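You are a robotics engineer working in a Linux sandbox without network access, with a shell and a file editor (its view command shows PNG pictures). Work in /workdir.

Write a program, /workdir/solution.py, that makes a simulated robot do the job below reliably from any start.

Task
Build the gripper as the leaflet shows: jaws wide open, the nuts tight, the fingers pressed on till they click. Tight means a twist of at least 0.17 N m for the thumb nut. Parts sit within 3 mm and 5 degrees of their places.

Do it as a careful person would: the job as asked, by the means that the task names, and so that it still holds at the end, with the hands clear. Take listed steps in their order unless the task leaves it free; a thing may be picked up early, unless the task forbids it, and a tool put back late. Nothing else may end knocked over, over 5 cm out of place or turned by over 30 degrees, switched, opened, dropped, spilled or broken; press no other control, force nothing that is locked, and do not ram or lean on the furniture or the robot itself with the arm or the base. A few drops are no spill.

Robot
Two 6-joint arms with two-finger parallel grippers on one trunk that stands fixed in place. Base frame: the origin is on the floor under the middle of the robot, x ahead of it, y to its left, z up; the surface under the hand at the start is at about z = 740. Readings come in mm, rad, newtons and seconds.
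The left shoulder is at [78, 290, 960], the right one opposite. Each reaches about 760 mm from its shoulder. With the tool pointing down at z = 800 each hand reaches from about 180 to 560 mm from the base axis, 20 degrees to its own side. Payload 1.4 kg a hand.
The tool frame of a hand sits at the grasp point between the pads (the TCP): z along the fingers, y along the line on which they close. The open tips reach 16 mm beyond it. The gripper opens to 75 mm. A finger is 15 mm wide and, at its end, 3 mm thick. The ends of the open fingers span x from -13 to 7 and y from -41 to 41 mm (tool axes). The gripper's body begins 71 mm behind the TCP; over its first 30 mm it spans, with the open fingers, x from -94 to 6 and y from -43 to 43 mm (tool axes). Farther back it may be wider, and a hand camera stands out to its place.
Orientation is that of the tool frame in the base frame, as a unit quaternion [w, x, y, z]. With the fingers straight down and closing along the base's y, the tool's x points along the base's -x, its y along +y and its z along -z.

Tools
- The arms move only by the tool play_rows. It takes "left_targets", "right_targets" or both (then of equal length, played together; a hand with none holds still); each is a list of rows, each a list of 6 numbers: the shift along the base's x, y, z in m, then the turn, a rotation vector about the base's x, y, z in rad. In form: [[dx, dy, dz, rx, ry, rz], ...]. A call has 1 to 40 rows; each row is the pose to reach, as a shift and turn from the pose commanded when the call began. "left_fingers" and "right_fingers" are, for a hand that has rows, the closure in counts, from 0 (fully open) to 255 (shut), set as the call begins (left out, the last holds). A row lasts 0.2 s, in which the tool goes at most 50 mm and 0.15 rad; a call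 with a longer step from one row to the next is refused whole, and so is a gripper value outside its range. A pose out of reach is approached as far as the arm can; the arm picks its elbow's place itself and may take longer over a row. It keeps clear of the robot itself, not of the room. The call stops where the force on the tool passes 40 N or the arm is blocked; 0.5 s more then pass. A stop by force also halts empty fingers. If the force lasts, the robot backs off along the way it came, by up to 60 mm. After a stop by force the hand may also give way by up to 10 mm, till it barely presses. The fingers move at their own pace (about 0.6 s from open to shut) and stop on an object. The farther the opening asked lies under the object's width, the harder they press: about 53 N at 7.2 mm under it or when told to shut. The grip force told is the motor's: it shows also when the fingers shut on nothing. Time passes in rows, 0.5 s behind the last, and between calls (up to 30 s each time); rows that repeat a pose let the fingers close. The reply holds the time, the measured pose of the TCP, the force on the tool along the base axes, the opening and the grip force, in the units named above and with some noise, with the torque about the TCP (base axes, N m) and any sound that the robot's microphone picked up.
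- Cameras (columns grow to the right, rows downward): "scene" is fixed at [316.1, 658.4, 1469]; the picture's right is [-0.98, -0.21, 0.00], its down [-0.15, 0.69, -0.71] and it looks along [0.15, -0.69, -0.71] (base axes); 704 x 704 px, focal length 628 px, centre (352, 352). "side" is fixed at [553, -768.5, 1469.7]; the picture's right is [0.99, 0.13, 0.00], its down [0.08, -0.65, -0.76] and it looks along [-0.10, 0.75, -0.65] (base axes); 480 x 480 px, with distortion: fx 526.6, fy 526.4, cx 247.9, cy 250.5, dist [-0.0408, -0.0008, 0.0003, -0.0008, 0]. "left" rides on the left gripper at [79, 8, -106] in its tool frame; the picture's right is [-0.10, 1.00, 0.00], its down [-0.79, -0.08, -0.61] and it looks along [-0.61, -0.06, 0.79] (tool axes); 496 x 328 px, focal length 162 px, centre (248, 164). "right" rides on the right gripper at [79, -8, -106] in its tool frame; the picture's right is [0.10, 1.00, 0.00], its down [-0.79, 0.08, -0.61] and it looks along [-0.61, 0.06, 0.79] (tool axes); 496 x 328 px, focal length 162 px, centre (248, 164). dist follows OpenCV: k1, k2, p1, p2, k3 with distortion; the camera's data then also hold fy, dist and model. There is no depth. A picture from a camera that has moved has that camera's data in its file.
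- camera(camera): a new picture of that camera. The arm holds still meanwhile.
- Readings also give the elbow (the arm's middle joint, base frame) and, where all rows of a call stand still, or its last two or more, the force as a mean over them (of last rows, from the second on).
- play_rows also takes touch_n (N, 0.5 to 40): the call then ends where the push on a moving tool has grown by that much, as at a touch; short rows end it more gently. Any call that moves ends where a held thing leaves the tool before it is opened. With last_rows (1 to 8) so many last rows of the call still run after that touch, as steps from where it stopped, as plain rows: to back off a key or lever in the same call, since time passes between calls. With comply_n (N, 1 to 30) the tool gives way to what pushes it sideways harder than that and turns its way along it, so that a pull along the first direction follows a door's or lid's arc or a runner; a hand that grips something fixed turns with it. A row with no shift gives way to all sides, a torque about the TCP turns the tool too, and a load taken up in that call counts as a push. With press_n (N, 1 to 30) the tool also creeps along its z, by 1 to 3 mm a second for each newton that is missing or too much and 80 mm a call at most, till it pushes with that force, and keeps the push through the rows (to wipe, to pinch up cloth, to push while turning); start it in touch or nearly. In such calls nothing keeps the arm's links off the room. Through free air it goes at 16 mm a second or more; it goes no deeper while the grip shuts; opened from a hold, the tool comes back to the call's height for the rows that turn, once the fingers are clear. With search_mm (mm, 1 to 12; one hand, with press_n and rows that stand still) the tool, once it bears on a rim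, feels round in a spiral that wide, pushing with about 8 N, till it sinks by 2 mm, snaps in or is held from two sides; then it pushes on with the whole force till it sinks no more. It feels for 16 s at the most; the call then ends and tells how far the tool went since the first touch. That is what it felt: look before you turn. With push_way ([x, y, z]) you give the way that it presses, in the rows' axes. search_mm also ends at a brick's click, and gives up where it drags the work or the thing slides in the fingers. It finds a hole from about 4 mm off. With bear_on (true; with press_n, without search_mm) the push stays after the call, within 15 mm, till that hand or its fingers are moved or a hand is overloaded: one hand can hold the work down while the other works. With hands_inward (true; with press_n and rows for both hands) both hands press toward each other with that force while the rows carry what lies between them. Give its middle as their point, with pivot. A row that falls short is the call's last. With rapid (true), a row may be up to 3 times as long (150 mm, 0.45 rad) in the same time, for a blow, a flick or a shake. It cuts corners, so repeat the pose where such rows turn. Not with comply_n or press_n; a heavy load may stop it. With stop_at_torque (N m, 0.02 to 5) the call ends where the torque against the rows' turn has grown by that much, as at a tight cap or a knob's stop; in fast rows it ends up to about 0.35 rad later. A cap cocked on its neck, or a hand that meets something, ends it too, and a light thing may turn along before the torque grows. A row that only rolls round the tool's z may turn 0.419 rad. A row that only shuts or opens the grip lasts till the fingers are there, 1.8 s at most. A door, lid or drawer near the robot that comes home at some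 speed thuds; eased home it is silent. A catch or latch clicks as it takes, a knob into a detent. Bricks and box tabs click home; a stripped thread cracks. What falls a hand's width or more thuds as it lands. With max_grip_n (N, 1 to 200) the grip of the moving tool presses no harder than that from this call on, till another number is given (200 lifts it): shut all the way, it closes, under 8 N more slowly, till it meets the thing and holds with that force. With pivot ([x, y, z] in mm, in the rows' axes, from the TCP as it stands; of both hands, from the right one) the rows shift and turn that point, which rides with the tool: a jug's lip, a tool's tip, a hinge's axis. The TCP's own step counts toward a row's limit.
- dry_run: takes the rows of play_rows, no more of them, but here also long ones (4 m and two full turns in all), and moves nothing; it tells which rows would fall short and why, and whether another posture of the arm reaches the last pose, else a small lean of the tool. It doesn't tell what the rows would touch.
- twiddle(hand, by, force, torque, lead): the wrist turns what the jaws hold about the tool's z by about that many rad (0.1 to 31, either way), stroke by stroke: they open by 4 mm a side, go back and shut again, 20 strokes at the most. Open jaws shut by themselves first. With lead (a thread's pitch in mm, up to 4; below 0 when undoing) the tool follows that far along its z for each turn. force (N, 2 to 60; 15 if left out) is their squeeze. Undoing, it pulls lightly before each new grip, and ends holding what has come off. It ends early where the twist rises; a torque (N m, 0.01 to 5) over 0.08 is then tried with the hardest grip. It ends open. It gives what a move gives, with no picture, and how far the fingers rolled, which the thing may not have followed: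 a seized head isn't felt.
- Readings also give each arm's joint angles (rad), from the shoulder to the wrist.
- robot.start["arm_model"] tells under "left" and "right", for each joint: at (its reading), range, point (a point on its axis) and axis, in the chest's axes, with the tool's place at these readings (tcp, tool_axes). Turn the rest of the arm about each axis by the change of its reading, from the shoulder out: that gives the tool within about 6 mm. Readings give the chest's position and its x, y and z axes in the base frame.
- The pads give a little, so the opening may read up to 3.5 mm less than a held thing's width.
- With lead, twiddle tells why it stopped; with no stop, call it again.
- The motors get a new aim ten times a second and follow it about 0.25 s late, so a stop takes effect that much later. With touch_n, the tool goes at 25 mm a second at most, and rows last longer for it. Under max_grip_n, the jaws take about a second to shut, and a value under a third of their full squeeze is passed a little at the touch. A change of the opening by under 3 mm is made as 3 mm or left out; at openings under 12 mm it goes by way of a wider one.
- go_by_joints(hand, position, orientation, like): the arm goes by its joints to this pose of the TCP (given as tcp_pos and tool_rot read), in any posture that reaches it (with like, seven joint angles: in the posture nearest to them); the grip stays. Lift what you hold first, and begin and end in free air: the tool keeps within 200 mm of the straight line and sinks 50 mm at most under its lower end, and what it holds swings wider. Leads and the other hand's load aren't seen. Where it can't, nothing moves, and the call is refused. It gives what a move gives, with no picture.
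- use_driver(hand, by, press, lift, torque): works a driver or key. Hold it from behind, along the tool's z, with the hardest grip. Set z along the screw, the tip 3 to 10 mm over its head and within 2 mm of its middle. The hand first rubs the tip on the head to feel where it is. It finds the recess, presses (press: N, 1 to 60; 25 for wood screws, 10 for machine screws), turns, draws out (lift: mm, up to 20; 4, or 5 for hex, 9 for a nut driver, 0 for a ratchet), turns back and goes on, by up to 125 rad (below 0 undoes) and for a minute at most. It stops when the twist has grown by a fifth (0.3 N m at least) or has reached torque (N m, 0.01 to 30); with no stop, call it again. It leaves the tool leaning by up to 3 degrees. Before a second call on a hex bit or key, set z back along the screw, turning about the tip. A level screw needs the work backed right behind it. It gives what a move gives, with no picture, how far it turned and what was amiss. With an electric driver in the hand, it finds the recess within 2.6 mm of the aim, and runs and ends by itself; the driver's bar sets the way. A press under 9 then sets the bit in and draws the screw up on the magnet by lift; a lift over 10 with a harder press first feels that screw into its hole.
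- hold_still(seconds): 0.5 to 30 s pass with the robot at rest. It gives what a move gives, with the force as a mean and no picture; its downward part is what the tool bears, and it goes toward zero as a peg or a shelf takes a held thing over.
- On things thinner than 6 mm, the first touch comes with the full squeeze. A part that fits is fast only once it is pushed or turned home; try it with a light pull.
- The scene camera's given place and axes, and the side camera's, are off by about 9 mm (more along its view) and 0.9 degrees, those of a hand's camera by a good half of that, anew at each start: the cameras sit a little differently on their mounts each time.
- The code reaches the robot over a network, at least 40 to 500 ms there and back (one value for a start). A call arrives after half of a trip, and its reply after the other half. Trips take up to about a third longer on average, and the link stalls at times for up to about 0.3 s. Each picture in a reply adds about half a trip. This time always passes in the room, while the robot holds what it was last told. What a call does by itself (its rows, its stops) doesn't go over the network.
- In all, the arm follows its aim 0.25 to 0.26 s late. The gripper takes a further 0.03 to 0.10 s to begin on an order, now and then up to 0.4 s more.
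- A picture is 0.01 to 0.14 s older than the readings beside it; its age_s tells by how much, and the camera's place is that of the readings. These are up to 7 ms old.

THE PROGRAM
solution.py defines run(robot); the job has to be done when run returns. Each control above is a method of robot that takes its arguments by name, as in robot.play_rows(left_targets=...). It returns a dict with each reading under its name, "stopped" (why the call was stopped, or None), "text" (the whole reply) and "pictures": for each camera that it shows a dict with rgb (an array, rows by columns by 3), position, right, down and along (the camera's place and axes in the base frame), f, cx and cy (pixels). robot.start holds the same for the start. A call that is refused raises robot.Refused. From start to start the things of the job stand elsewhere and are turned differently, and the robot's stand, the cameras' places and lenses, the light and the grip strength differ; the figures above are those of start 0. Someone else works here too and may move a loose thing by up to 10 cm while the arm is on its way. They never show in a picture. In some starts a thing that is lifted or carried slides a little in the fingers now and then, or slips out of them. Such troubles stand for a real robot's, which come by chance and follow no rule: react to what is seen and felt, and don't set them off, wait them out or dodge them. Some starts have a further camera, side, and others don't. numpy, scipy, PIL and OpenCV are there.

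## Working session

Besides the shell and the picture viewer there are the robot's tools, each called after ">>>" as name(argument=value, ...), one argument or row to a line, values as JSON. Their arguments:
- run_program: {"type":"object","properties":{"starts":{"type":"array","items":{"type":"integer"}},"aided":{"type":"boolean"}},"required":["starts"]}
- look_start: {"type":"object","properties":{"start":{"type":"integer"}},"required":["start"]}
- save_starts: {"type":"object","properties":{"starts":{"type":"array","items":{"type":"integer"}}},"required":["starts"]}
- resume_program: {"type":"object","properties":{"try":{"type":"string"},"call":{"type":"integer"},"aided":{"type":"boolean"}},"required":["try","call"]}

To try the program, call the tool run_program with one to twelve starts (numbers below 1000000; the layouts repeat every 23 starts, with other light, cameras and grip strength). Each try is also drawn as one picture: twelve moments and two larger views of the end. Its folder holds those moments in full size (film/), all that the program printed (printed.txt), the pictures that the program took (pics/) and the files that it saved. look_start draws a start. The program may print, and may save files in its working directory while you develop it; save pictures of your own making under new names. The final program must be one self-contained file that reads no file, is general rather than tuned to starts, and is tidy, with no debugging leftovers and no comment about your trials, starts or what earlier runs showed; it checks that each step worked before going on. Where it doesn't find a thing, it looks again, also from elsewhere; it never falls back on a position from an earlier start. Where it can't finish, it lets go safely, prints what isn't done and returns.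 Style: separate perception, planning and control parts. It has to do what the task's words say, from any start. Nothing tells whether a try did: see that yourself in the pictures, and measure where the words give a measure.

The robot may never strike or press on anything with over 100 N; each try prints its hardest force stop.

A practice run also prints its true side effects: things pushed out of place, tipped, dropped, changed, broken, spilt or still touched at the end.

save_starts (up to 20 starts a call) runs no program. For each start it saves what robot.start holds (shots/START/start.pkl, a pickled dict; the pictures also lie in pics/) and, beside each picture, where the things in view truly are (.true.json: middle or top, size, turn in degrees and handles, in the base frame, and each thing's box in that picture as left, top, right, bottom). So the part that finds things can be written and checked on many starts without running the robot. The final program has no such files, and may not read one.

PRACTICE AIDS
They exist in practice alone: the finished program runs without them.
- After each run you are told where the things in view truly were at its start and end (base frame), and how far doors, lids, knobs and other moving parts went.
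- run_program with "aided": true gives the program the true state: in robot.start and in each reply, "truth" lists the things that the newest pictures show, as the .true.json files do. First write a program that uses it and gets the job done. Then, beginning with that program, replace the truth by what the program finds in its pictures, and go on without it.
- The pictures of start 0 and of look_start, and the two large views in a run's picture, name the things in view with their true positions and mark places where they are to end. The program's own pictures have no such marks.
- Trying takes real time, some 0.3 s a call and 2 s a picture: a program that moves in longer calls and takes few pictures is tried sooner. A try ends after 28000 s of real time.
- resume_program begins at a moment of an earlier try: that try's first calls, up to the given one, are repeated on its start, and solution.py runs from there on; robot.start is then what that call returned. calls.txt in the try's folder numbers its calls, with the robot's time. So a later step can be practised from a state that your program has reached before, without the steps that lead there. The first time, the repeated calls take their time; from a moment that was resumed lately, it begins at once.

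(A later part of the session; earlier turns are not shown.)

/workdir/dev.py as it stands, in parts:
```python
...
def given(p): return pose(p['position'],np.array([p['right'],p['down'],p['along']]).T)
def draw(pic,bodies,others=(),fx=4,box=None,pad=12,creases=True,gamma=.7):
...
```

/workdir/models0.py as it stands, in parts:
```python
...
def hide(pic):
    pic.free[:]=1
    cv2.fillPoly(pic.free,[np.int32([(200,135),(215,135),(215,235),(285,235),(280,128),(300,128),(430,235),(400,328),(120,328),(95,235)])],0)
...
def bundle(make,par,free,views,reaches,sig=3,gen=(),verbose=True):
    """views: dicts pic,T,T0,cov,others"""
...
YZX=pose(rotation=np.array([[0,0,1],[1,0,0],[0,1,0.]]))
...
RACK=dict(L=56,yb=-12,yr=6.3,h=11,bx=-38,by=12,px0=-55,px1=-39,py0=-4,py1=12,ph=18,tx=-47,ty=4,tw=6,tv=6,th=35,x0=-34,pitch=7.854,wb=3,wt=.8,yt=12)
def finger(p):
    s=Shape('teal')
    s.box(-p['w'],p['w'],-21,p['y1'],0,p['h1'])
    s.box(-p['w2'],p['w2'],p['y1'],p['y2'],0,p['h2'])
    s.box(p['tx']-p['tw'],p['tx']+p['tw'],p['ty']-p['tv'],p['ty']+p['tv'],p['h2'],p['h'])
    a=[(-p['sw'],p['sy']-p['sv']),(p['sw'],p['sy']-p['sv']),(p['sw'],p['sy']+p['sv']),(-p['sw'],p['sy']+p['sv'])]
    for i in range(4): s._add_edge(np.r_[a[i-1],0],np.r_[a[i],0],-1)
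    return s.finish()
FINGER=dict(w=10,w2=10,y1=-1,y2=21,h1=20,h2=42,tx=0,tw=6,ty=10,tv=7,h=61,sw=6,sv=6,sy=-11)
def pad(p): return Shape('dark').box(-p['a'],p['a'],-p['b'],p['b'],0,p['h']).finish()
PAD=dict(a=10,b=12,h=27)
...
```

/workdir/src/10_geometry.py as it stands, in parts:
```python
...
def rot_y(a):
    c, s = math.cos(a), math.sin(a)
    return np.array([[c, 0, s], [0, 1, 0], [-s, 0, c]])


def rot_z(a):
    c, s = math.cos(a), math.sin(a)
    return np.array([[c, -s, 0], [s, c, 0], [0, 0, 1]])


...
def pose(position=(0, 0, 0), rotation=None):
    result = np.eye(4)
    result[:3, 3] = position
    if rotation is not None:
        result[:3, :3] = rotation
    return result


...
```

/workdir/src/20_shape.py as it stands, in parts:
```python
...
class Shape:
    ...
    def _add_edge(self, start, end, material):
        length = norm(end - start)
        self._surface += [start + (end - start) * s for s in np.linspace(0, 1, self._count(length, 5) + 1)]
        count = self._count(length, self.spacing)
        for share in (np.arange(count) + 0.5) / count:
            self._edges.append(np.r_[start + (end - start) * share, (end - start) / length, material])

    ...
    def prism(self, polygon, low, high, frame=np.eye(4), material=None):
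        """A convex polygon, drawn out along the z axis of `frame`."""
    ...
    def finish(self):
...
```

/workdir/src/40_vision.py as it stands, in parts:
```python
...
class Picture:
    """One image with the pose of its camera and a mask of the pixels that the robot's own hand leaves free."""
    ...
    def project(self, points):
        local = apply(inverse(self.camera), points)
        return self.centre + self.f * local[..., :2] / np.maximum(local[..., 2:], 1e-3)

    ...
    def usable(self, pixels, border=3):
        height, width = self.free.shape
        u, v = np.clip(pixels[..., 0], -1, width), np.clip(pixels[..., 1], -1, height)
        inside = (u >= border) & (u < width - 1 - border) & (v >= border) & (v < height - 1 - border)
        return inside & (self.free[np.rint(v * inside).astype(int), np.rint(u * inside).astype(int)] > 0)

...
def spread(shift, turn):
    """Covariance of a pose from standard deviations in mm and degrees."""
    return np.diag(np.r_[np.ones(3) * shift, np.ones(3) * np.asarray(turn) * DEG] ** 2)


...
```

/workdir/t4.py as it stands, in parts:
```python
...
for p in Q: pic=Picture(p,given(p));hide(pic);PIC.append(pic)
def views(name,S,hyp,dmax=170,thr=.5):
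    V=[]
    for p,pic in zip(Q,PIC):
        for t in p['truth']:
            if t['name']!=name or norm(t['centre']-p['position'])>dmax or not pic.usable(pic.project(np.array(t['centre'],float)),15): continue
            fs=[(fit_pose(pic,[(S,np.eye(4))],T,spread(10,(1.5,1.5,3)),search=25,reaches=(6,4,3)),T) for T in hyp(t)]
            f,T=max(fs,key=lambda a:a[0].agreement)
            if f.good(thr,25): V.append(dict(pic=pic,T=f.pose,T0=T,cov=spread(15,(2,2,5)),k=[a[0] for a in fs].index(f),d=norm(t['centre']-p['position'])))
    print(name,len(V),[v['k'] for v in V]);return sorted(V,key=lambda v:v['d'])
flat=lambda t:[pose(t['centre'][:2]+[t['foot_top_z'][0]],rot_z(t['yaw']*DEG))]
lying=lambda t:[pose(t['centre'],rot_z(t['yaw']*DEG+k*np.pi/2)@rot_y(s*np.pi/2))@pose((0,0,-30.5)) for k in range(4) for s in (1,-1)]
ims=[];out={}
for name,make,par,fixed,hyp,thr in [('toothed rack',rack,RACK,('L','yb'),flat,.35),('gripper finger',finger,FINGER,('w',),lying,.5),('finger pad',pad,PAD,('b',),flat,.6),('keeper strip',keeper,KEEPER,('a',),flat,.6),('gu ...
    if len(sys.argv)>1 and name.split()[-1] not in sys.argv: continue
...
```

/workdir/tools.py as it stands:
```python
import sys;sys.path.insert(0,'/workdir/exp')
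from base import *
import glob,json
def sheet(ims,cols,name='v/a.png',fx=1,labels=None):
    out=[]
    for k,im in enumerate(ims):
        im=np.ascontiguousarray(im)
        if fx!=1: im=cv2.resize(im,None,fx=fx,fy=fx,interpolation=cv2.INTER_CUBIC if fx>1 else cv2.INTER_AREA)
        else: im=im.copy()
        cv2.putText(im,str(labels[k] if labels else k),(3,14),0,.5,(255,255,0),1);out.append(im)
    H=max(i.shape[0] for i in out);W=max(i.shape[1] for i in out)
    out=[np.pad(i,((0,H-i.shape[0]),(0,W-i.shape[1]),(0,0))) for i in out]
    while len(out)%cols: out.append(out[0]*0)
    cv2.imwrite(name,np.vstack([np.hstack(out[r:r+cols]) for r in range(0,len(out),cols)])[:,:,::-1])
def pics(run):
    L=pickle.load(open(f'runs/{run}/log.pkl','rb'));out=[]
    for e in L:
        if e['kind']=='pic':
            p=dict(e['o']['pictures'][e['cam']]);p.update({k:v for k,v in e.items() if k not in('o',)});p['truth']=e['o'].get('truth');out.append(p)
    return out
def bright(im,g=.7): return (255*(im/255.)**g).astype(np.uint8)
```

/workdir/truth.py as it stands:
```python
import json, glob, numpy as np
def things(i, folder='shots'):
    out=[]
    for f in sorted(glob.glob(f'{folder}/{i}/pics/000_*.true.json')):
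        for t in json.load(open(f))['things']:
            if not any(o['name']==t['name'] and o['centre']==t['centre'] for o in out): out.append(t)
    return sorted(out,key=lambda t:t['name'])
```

View /workdir/v/leaflet.png

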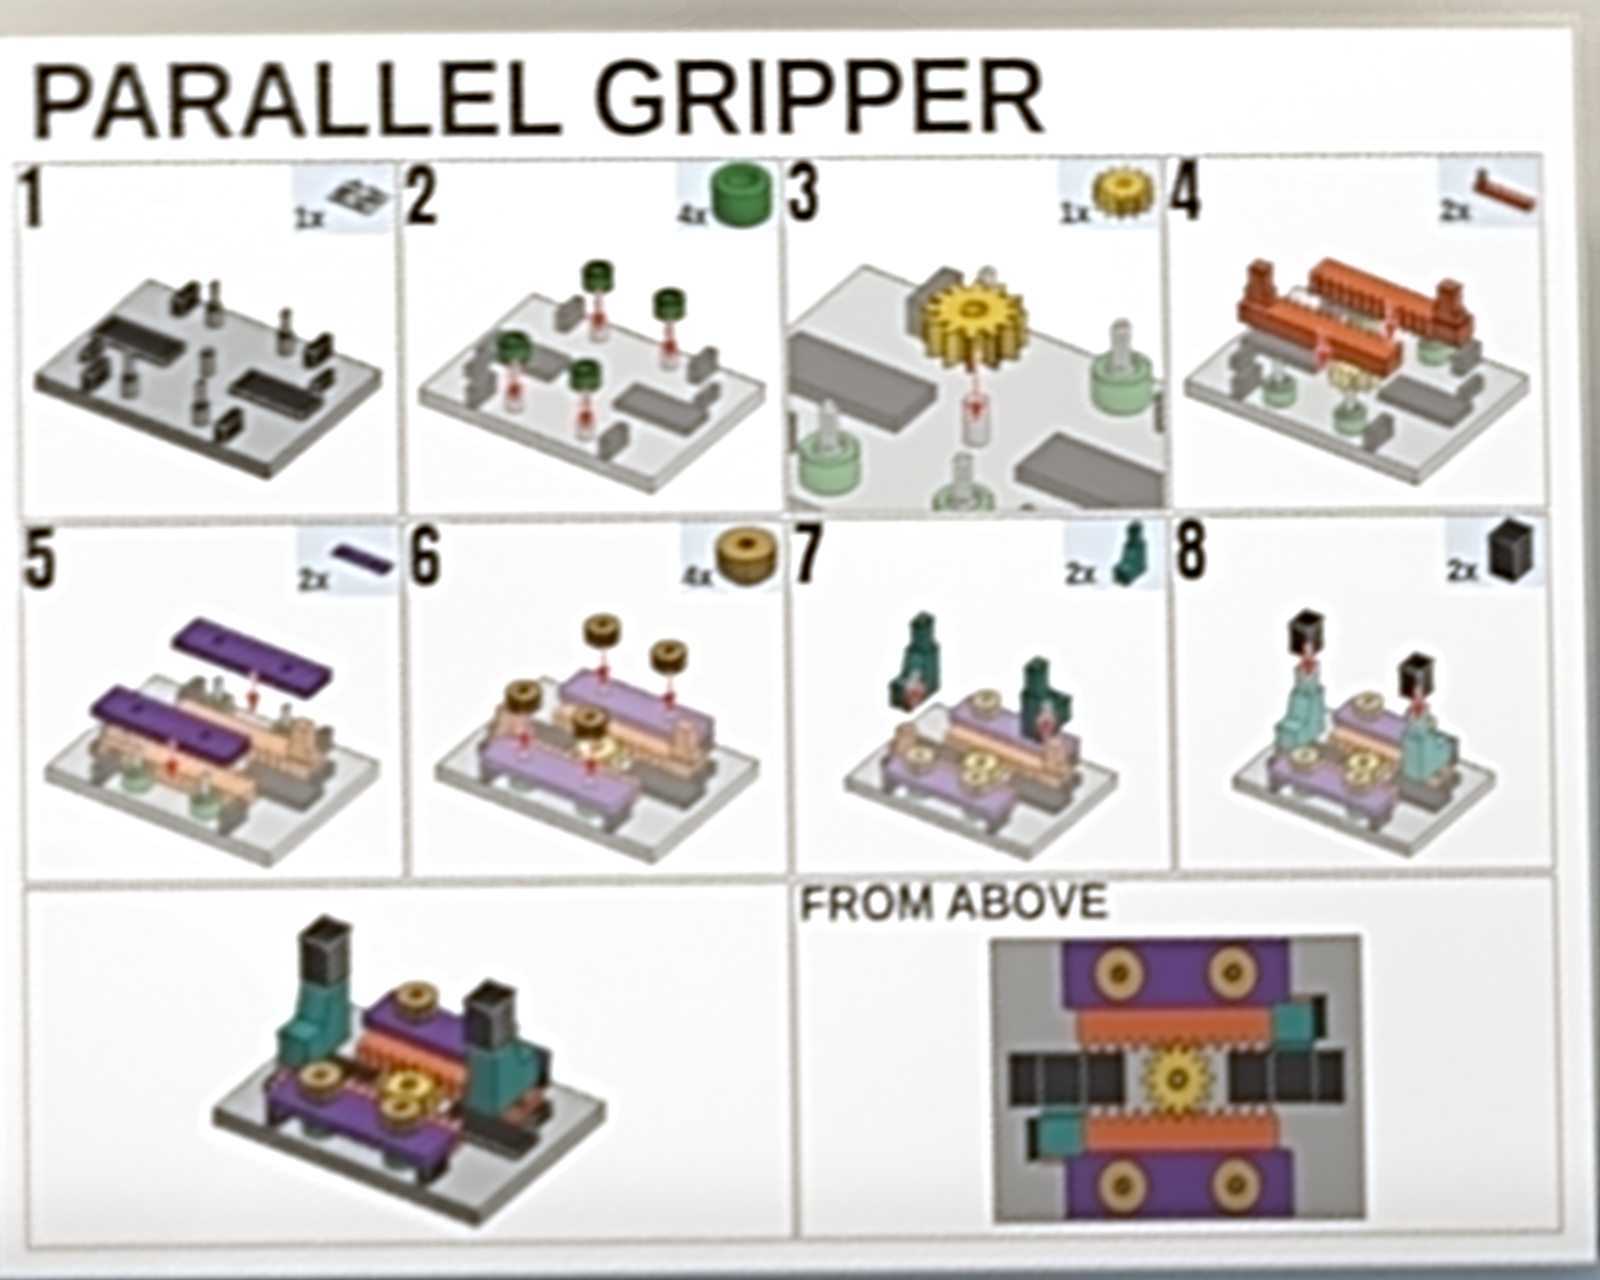

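View /workdir/start0/pics/000_scene.png

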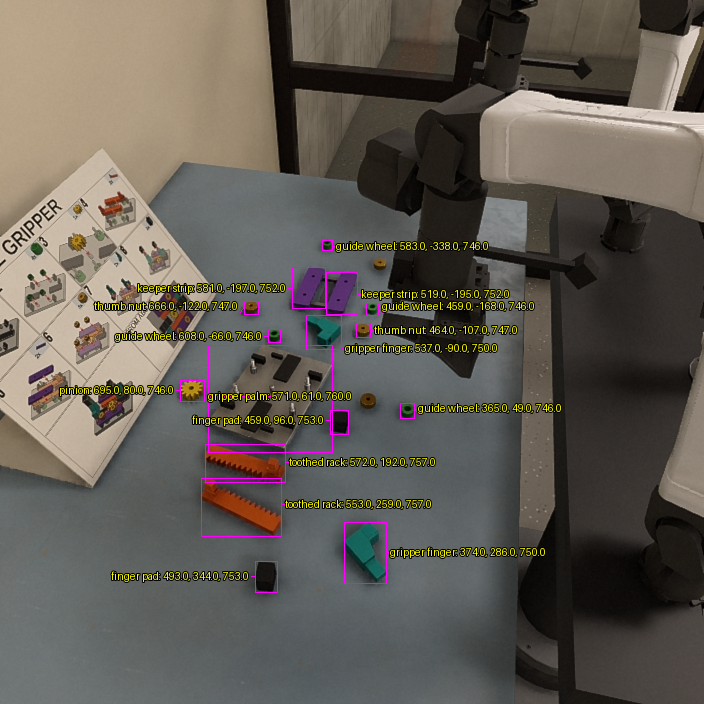

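```bash
cd /workdir; python3 -c "
from truth import *
for i in (0,5,12):
    for t in things(i):
        if t['name'] in('gripper finger','finger pad') or i==0: print(i,{k:v for k,v in t.items() if k not in('box',)})
"
```

```text
0 {'name': 'finger pad', 'centre': [493.0, 344.0, 753.0], 'size': [20.0, 24.0, 27.0], 'yaw': -174.0, 'tilt': 0, 'foot_top_z': [740.0, 767.0]}
0 {'name': 'finger pad', 'centre': [459.0, 96.0, 753.0], 'size': [20.0, 24.0, 27.0], 'yaw': -89.0, 'tilt': 0, 'foot_top_z': [740.0, 767.0]}
0 {'name': 'gripper finger', 'centre': [374.0, 286.0, 750.0], 'size': [20.0, 42.0, 61.0], 'yaw': 80.0, 'tilt': 90, 'foot_top_z': [740.0, 760.0]}
0 {'name': 'gripper finger', 'centre': [537.0, -90.0, 750.0], 'size': [20.0, 42.0, 61.0], 'yaw': -82.0, 'tilt': 90, 'foot_top_z': [740.0, 760.0]}
0 {'name': 'gripper palm', 'centre': [571.0, 61.0, 760.0], 'size': [176.0, 124.0, 40.0], 'yaw': -100.0, 'tilt': 0, 'foot_top_z': [740.0, 780.0]}
0 {'name': 'guide wheel', 'centre': [365.0, 49.0, 746.0], 'size': [20.0, 20.0, 12.0], 'yaw': 28.0, 'tilt': 0, 'foot_top_z': [740.0, 752.0]}
0 {'name': 'guide wheel', 'centre': [583.0, -338.0, 746.0], 'size': [20.0, 20.0, 12.0], 'yaw': 160.0, 'tilt': 0, 'foot_top_z': [740.0, 752.0]}
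0 {'name': 'guide wheel', 'centre': [608.0, -66.0, 746.0], 'size': [20.0, 20.0, 12.0], 'yaw': -124.0, 'tilt': 0, 'foot_top_z': [740.0, 752.0]}
0 {'name': 'guide wheel', 'centre': [459.0, -168.0, 746.0], 'size': [20.0, 20.0, 12.0], 'yaw': -89.0, 'tilt': 0, 'foot_top_z': [740.0, 752.0]}
0 {'name': 'keeper strip', 'centre': [519.0, -195.0, 752.0], 'size': [108.0, 31.0, 6.0], 'yaw': -92.0, 'tilt': 0, 'foot_top_z': [749.0, 755.0]}
0 {'name': 'keeper strip', 'centre': [581.0, -197.0, 752.0], 'size': [108.0, 31.0, 6.0], 'yaw': -92.0, 'tilt': 0, 'foot_top_z': [749.0, 755.0]}
0 {'name': 'pinion', 'centre': [695.0, 80.0, 746.0], 'size': [35.0, 35.0, 12.0], 'yaw': -32.0, 'tilt': 0, 'foot_top_z': [740.0, 752.0]}
0 {'name': 'thumb nut', 'centre': [464.0, -107.0, 747.0], 'size': [24.0, 24.0, 14.0], 'yaw': -32.0, 'tilt': 0, 'foot_top_z': [740.0, 754.0]}
0 {'name': 'thumb nut', 'centre': [666.0, -122.0, 747.0], 'size': [24.0, 24.0, 14.0], 'yaw': 166.0, 'tilt': 0, 'foot_top_z': [740.0, 754.0]}
0 {'name': 'toothed rack', 'centre': [572.0, 192.0, 757.0], 'size': [112.0, 24.0, 35.0], 'yaw': -7.0, 'tilt': 0, 'foot_top_z': [740.0, 775.0]}
0 {'name': 'toothed rack', 'centre': [553.0, 259.0, 757.0], 'size': [112.0, 24.0, 35.0], 'yaw': 165.0, 'tilt': 0, 'foot_top_z': [740.0, 775.0]}
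5 {'name': 'finger pad', 'centre': [266.0, 179.0, 753.0], 'size': [20.0, 24.0, 27.0], 'yaw': 36.0, 'tilt': 0, 'foot_top_z': [740.0, 767.0]}
5 {'name': 'finger pad', 'centre': [454.0, 235.0, 753.0], 'size': [20.0, 24.0, 27.0], 'yaw': -70.0, 'tilt': 0, 'foot_top_z': [740.0, 767.0]}
5 {'name': 'gripper finger', 'centre': [536.0, 198.0, 750.0], 'size': [20.0, 42.0, 61.0], 'yaw': -130.0, 'tilt': 90, 'foot_top_z': [740.0, 760.0]}
5 {'name': 'gripper finger', 'centre': [615.0, 178.0, 750.0], 'size': [20.0, 42.0, 61.0], 'yaw': -127.0, 'tilt': 90, 'foot_top_z': [740.0, 760.0]}
12 {'name': 'finger pad', 'centre': [625.0, 315.0, 753.0], 'size': [20.0, 24.0, 27.0], 'yaw': 141.0, 'tilt': 0, 'foot_top_z': [740.0, 767.0]}
12 {'name': 'finger pad', 'centre': [442.0, 211.0, 753.0], 'size': [20.0, 24.0, 27.0], 'yaw': -113.0, 'tilt': 0, 'foot_top_z': [740.0, 767.0]}
12 {'name': 'gripper finger', 'centre': [560.0, 149.0, 750.0], 'size': [20.0, 42.0, 61.0], 'yaw': -141.0, 'tilt': 90, 'foot_top_z': [740.0, 760.0]}
12 {'name': 'gripper finger', 'centre': [416.0, 318.0, 750.0], 'size': [20.0, 42.0, 61.0], 'yaw': 21.0, 'tilt': 90, 'foot_top_z': [740.0, 760.0]}
```

```bash
cd /workdir; cat > t5.py <<'E'
from models0 import *
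Q=[p for r in ('005_start12','005_start5') for p in pics(r)]
name=sys.argv[1];ims=[]
L=[]
for i,p in enumerate(Q):
    pic=Picture(p,given(p));hide(pic)
    for t in p['truth']:
        c=np.array(t['centre'],float)
        if t['name']==name and norm(c-p['position'])<190 and pic.usable(pic.project(c),15): L.append((norm(c-p['position']),i,pic.project(c)))
L.sort(key=lambda a:a[0])
print(len(L))
for d,i,u in L[:int(sys.argv[2])]:
    r=int(float(sys.argv[3])*162/d+14);im=np.pad(Q[i]['rgb'],((100,100),(100,100),(0,0)))
    x,y=(u+100).astype(int);ims.append(cv2.resize(bright(im[y-r:y+r,x-r:x+r],.6),(390,390),interpolation=cv2.INTER_CUBIC))
sheet(ims,4,labels=[f'{i} d{d:.0f}' for d,i,u in L])
E
python3 t5.py 'gripper finger' 12 40
```

```text
11
```

View /workdir/v/a.png

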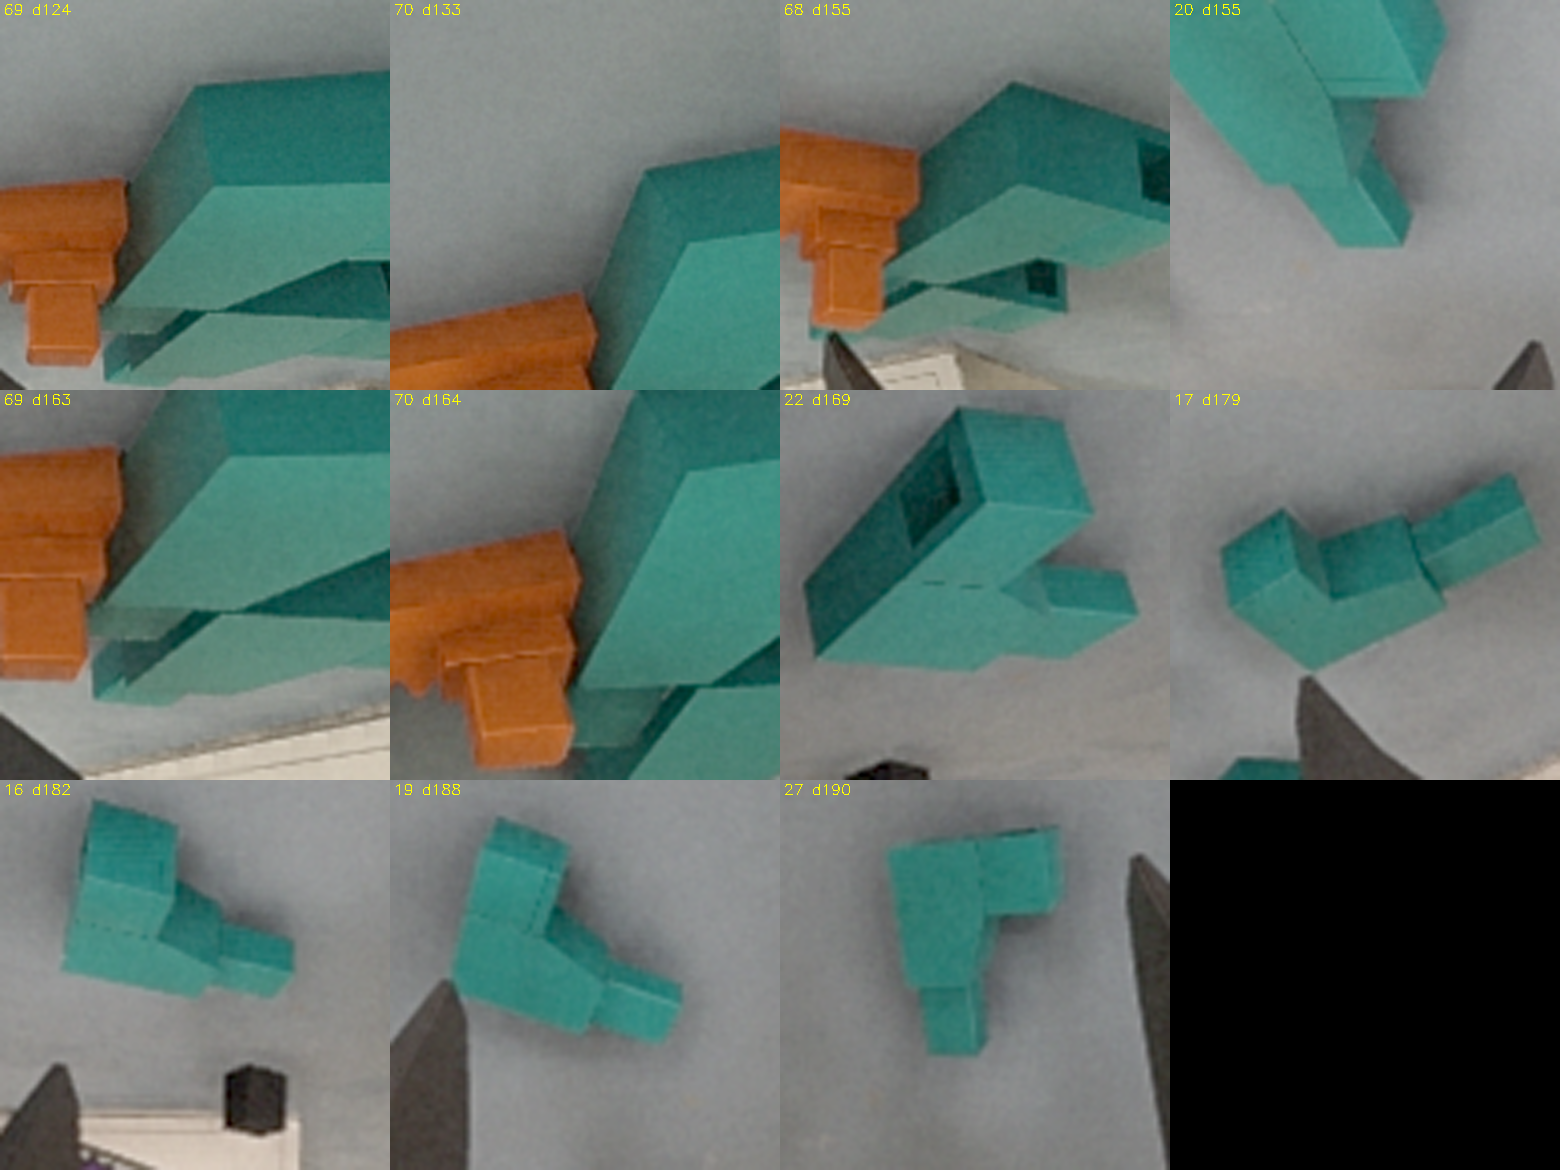

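```bash
cd /workdir; python3 - <<'E'
s=open('models0.py').read()
a=s.index('def finger(p):');b=s.index('def pad(p)')
s=s[:a]+'''def finger(p):
    s=Shape('teal')
    s.box(-p['w'],p['w'],p['y0'],p['y1'],0,p['h1'])
    s.prism([(p['y1'],0),(p['y2'],0),(p['y3'],p['h2']),(p['y4'],p['h2']),(p['y1'],p['h1'])],-p['w2'],p['w2'],frame=YZX)
    s.box(p['tx']-p['tw'],p['tx']+p['tw'],p['ty']-p['tv'],p['ty']+p['tv'],p['h2'],p['h'])
    a=[(-p['sw'],p['sy']-p['sv']),(p['sw'],p['sy']-p['sv']),(p['sw'],p['sy']+p['sv']),(-p['sw'],p['sy']+p['sv'])]
    for i in range(4): s._add_edge(np.r_[a[i-1],0],np.r_[a[i],0],-1)
    return s.finish()
FINGER=dict(w=10,w2=10,y0=-21,y1=-3,y2=21,y3=20,y4=2,h1=20,h2=42,tx=0,tw=6,ty=11,tv=7,h=61,sw=6,sv=6,sy=-12)
'''+s[b:]
open('models0.py','w').write(s)
E
sed -i "s/dmax=170/dmax=230/; s/lying,.5)/lying,.3)/" t4.py; time python3 t4.py finger
```

```text
gripper finger 3 [1, 0, 6]

{'w': 10.0, 'w2': 10.83, 'y0': -21.63, 'y1': -0.29, 'y2': 23.4, 'y3': 16.25, 'y4': 3.02, 'h1': 17.59, 'h2': 44.06, 'tx': -1.45, 'tw': 8.81, 'ty': 8.88, 'tv': 9.87, 'h': 59.74, 'sw': 6.0, 'sv': 6.0, 'sy': -12.0}
sd {'w2': 0.25, 'y0': 1.52, 'y1': 1.53, 'y2': 1.39, 'y3': 1.39, 'y4': 1.82, 'h1': 0.66, 'h2': 1.26, 'tx': 0.34, 'tw': 0.29, 'ty': 1.41, 'tv': 0.33, 'h': 1.53, 'sw': 3.0, 'sv': 3.0, 'sy': 3.0}
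[0.544 0.42  0.542]
real	0m6.230s
user	0m6.116s
sys	0m0.627s
```

View /workdir/v/a.png

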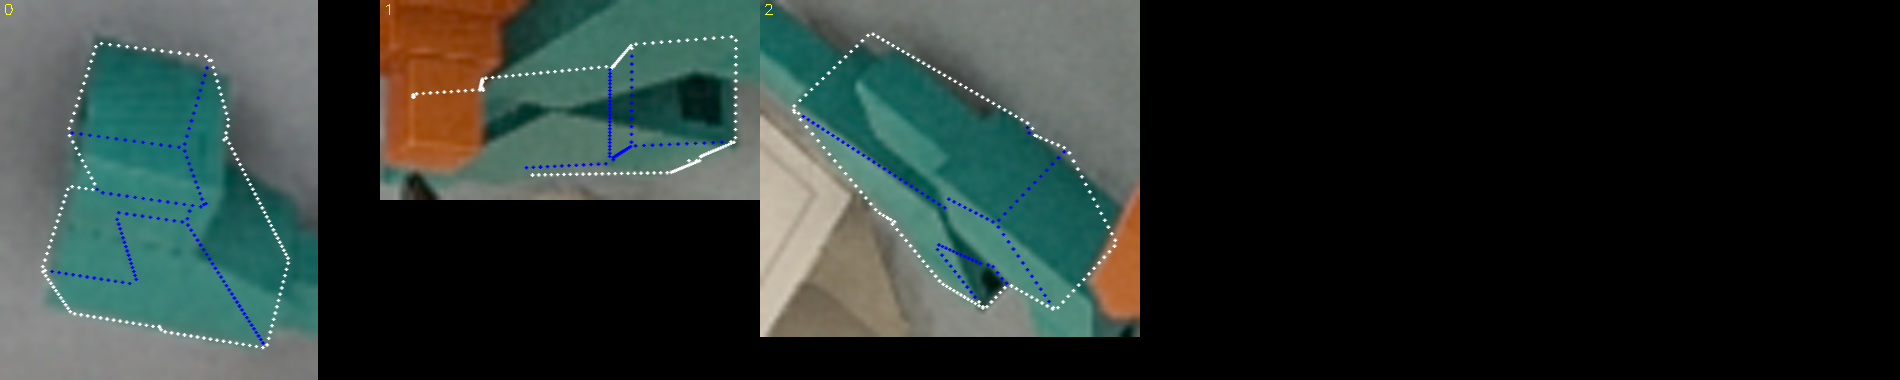

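```bash
cd /workdir; python3 - <<'E'
s=open('t4.py').read()
s=s.replace("rot_z(t['yaw']*DEG+k*np.pi/2)@rot_y(s*np.pi/2))@pose((0,0,-30.5)) for k in range(4) for s in (1,-1)]","rot_z(k*np.pi/12)@rot_y(s*np.pi/2))@pose((0,0,-30.5)) for k in range(24) for s in (1,-1)]")
s=s.replace("spread(10,(1.5,1.5,3))","spread(10,(1.5,1.5,3) if 'gripper' not in name else (8,1.5,1.5))").replace("cov=spread(15,(2,2,5))","cov=spread(15,(2,2,5) if 'gripper' not in name else (9,2,2))").replace("lying,.3)","lying,.5)")
open('t4.py','w').write(s)
E
time python3 t4.py finger
```

```text
gripper finger 16 [13, 31, 37, 35, 31, 35, 33, 33, 15, 17, 33, 15, 35, 31, 15, 15]

{'w': 10.0, 'w2': 10.12, 'y0': -21.58, 'y1': -4.5, 'y2': 20.92, 'y3': 20.94, 'y4': 2.61, 'h1': 19.21, 'h2': 38.76, 'tx': -0.09, 'tw': 5.36, 'ty': 11.75, 'tv': 7.99, 'h': 61.95, 'sw': 10.09, 'sv': 8.11, 'sy': -13.49}
sd {'w2': 0.06, 'y0': 1.09, 'y1': 1.09, 'y2': 1.09, 'y3': 1.09, 'y4': 1.09, 'h1': 0.11, 'h2': 0.19, 'tx': 0.08, 'tw': 0.05, 'ty': 1.09, 'tv': 0.05, 'h': 0.29, 'sw': 0.07, 'sv': 0.13, 'sy': 1.09}
[0.971 0.537 0.969 0.831 0.926 0.842 0.836 0.953 0.809 1.    0.559 0.979 0.95  0.804 0.995 0.948]
real	0m27.655s
user	0m27.993s
sys	0m1.655s
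```

View /workdir/v/a.png

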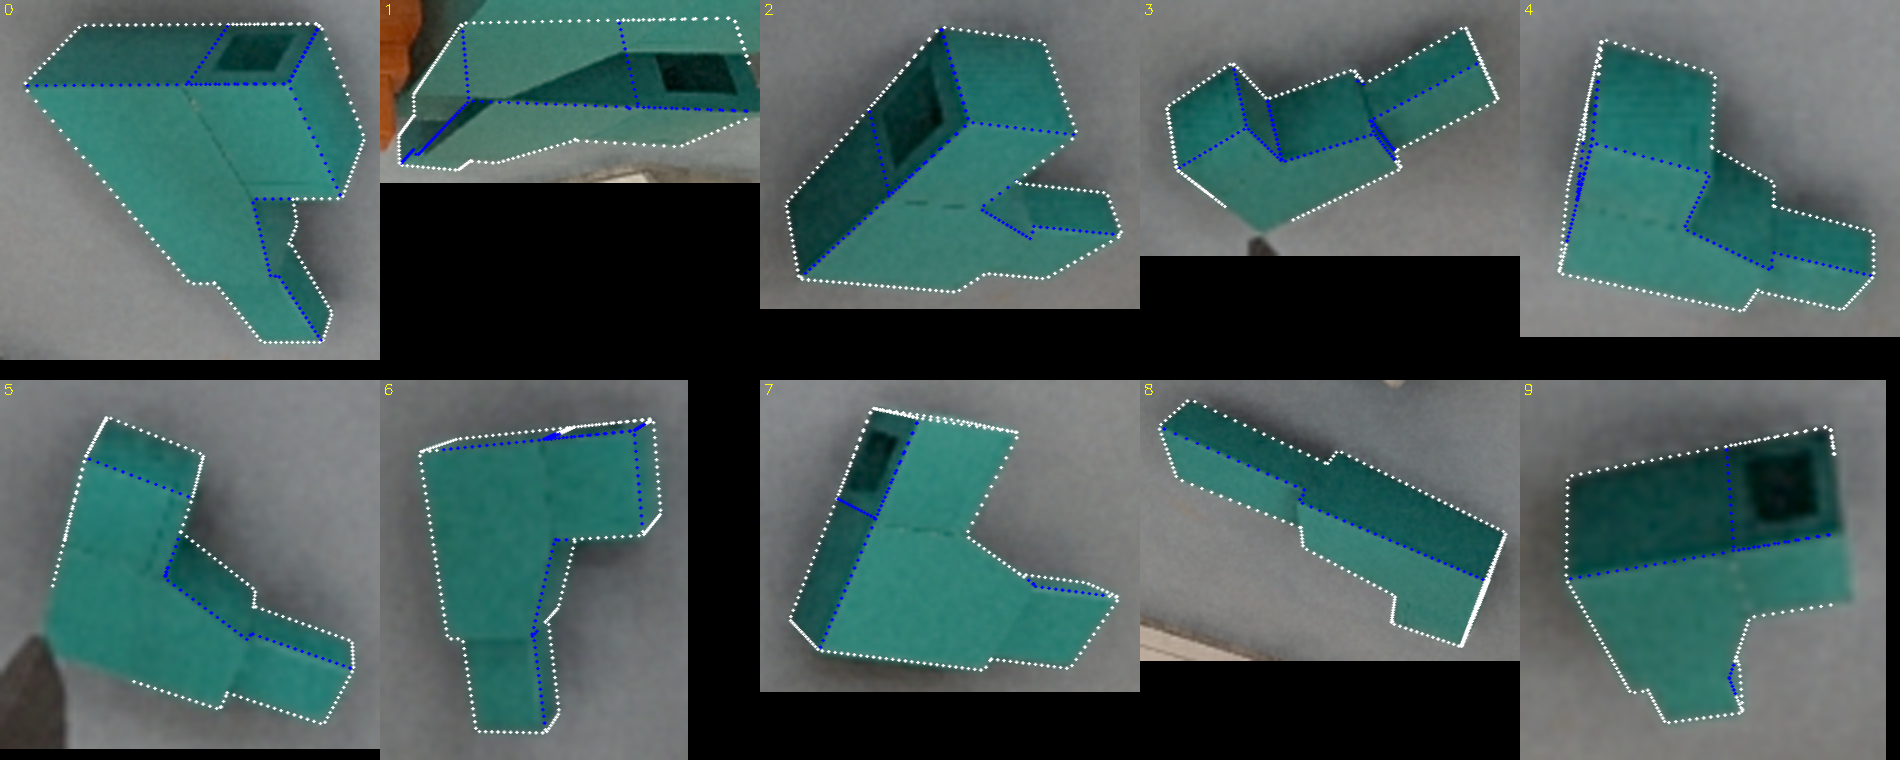

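```bash
cd /workdir; cat > t6.py <<'E'
from models0 import *
Q=[p for r in ('005_start12','005_start5') for p in pics(r)]
V,par=pickle.load(open('v/gripper finger.pkl','rb'))
V=[v for v in V if v['agree']>.8]
for v in V: p=Q[v['i']];v['pic']=Picture(p,given(p));hide(v['pic'])
par.update(sw=5.8,sv=5,sy=-12.8,h=61,y2=21,y3=21)
par=bundle(finger,par,[k for k in par if k not in('h','y2','sw','sv','sy')],V,(2,2,2),verbose=False)
par=bundle(finger,par,['sw','sv','sy'],V,(2,2),verbose=False)
sheet([draw(v['pic'],[(finger(par),v['T'])],fx=380,pad=6) for v in V[:10]],5,'v/b.png')
E
python3 t6.py; time python3 t4.py pad strip wheel nut pinion
```

```text
{'w': 9.83, 'w2': 9.95, 'y0': -20.98, 'y1': -4.08, 'y2': 21.0, 'y3': 20.97, 'y4': 2.92, 'h1': 18.96, 'h2': 38.19, 'tx': -0.04, 'tw': 5.27, 'ty': 11.95, 'tv': 7.9, 'h': 61.0, 'sw': 5.8, 'sv': 5.0, 'sy': -12.8}
sd {'w': 0.05, 'w2': 0.04, 'y0': 0.08, 'y1': 0.12, 'y3': 0.11, 'y4': 0.13, 'h1': 0.06, 'h2': 0.07, 'tx': 0.08, 'tw': 0.05, 'ty': 0.11, 'tv': 0.04}

{'w': 9.83, 'w2': 9.95, 'y0': -20.98, 'y1': -4.08, 'y2': 21.0, 'y3': 20.97, 'y4': 2.92, 'h1': 18.96, 'h2': 38.19, 'tx': -0.04, 'tw': 5.27, 'ty': 11.95, 'tv': 7.9, 'h': 61.0, 'sw': 6.17, 'sv': 5.15, 'sy': -12.57}
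sd {'sw': 0.12, 'sv': 0.07, 'sy': 0.08}
finger pad 23 [0, 0, 0, 0, 0, 0, 0, 0, 0, 0, 0, 0, 0, 0, 0, 0, 0, 0, 0, 0, 0, 0, 0]

{'a': 10.01, 'b': 12.0, 'h': 27.83}
sd {'a': 0.03, 'h': 0.14}
[0.99  0.925 1.    0.98  0.992 0.979 0.989 0.959 1.    0.679 1.    0.969 0.99  0.982 1.    0.985 0.989 1.    1.    0.872 0.974 1.    0.985]
keeper strip 17 [0, 0, 0, 0, 0, 0, 0, 0, 0, 0, 0, 0, 0, 0, 0, 0, 0]

{'a': 54.0, 'b': 15.46, 'h': 5.99, 'x': 27.01, 'y': 0.04, 'r': 3.09}
sd {'b': 0.03, 'h': 0.05, 'x': 0.06, 'y': 0.06, 'r': 0.04}
[0.89  0.965 0.922 0.787 0.894 0.871 0.923 0.911 0.938 0.865 0.929 0.926 0.794 0.938 0.823 0.964 0.944]
guide wheel 29 [0, 0, 0, 0, 0, 0, 0, 0, 0, 0, 0, 0, 0, 0, 0, 0, 0, 0, 0, 0, 0, 0, 0, 0, 0, 0, 0, 0, 0]

{'R': 10.0, 'h': 10.66, 'r': 5.16}
sd {'h': 0.08, 'r': 0.03}
[0.984 0.984 0.952 0.81  0.938 0.935 0.902 0.986 0.984 0.972 0.968 1.    0.797 0.938 0.938 0.859 0.952 0.984 0.984 0.921 0.981 0.984 0.984 0.794 0.984 0.968 0.952 0.981 0.968]
thumb nut 11 [0, 0, 0, 0, 0, 0, 0, 0, 0, 0, 0]

{'R': 12.0, 'h': 13.88, 'h0': 4.52, 'R0': 6.84, 'r': 3.14}
sd {'h': 0.43, 'h0': 0.43, 'R0': 0.48, 'r': 0.05}
[0.936 0.795 0.986 0.942 0.818 0.879 0.881 0.96  0.986 0.972 0.905]
pinion 6 [0, 0, 0, 0, 0, 0]

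{'R0': 14.77, 'R': 17.5, 'wb': 2.37, 'wt': 0.34, 'h': 11.69, 'r': 3.92}
sd {'R0': 0.09, 'wb': 0.09, 'wt': 0.05, 'h': 0.11, 'r': 0.07}
[0.84  0.837 0.856 0.9   0.896 0.949]
real	0m6.961s
user	0m6.854s
sys	0m0.397s
```

View /workdir/v/a.png

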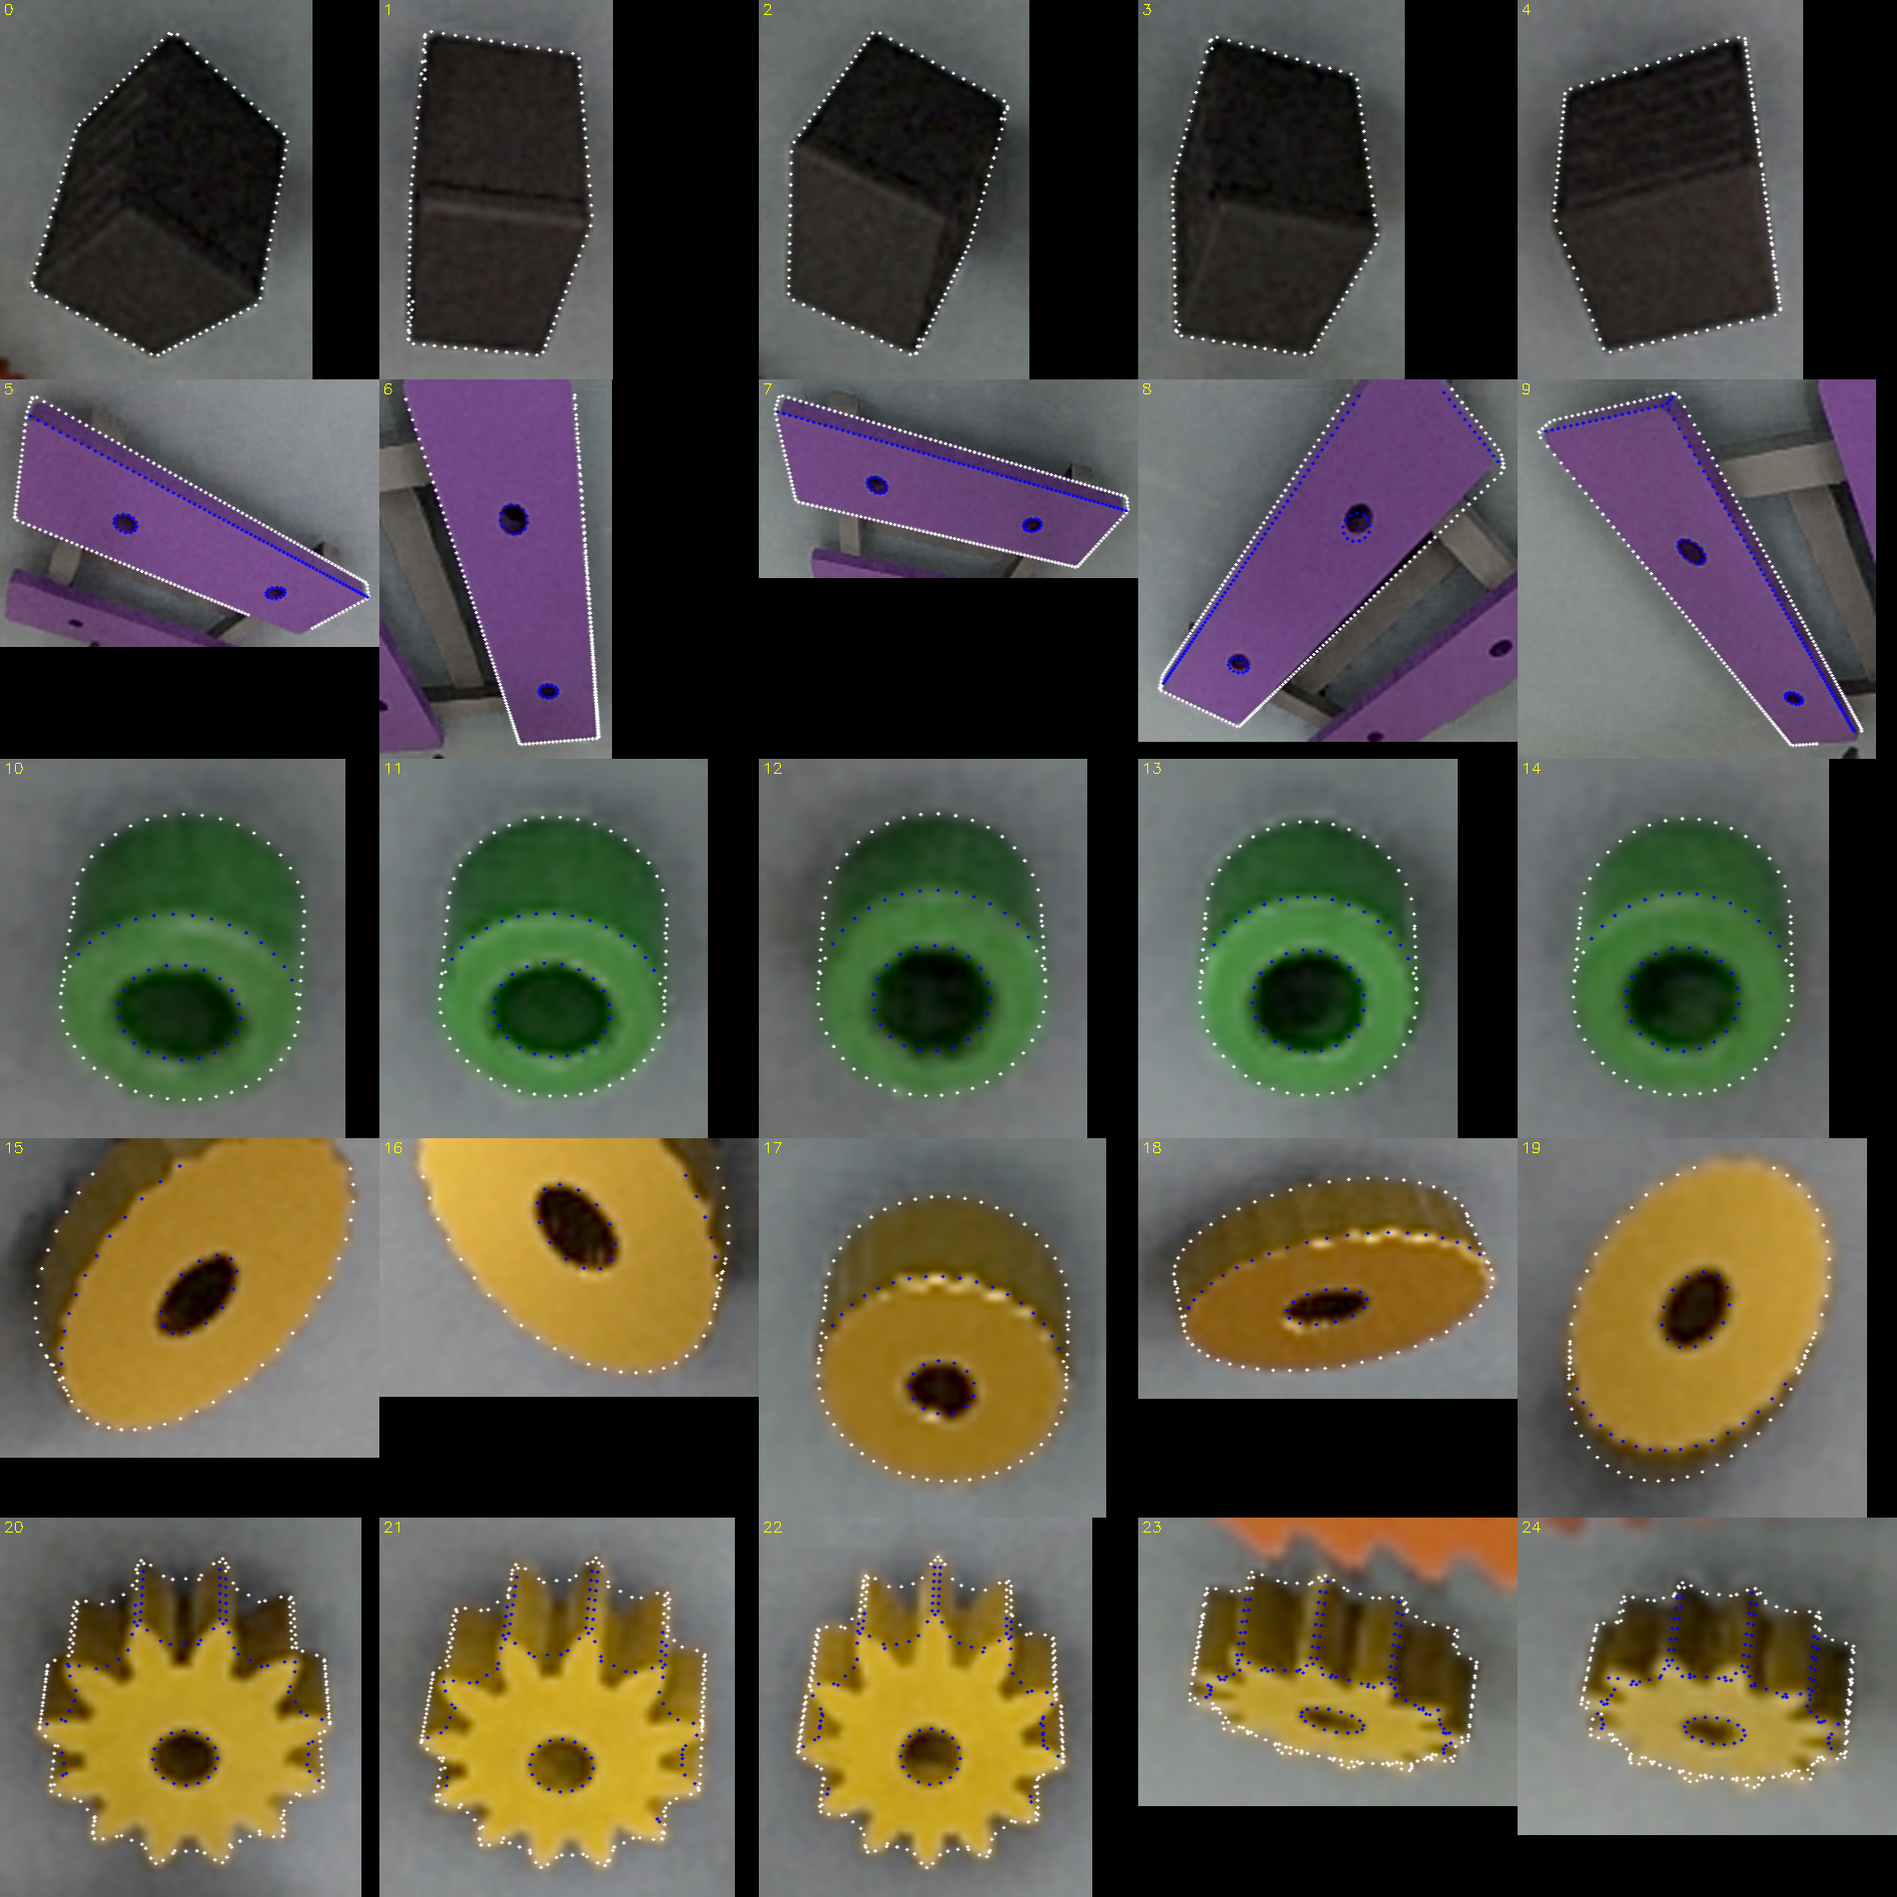

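```bash
cd /workdir
cat > t7.py <<'E'
from dev import *
Q=[p for r in ('005_start12','005_start5') for p in pics(r) if p['name']=='fingers']
print([(p['cam'],p['last'][p['cam']+'_grip_width']) for p in Q])
sheet([bright(p['rgb'][110:,70:430],.5) for p in Q[:4]],2,fx=2.6)
E
python3 t7.py
```

```text
[('left', 75.1), ('left', 37.0), ('left', 21.1), ('left', 0.0), ('right', 75.1), ('right', 37.0), ('right', 21.1), ('right', 0.0), ('left', 74.9), ('left', 37.0), ('left', 21.1), ('left', 0.0), ('right', 74.9), ('right', 37.0), ('right', 21.1), ('right', 0.0)]
```

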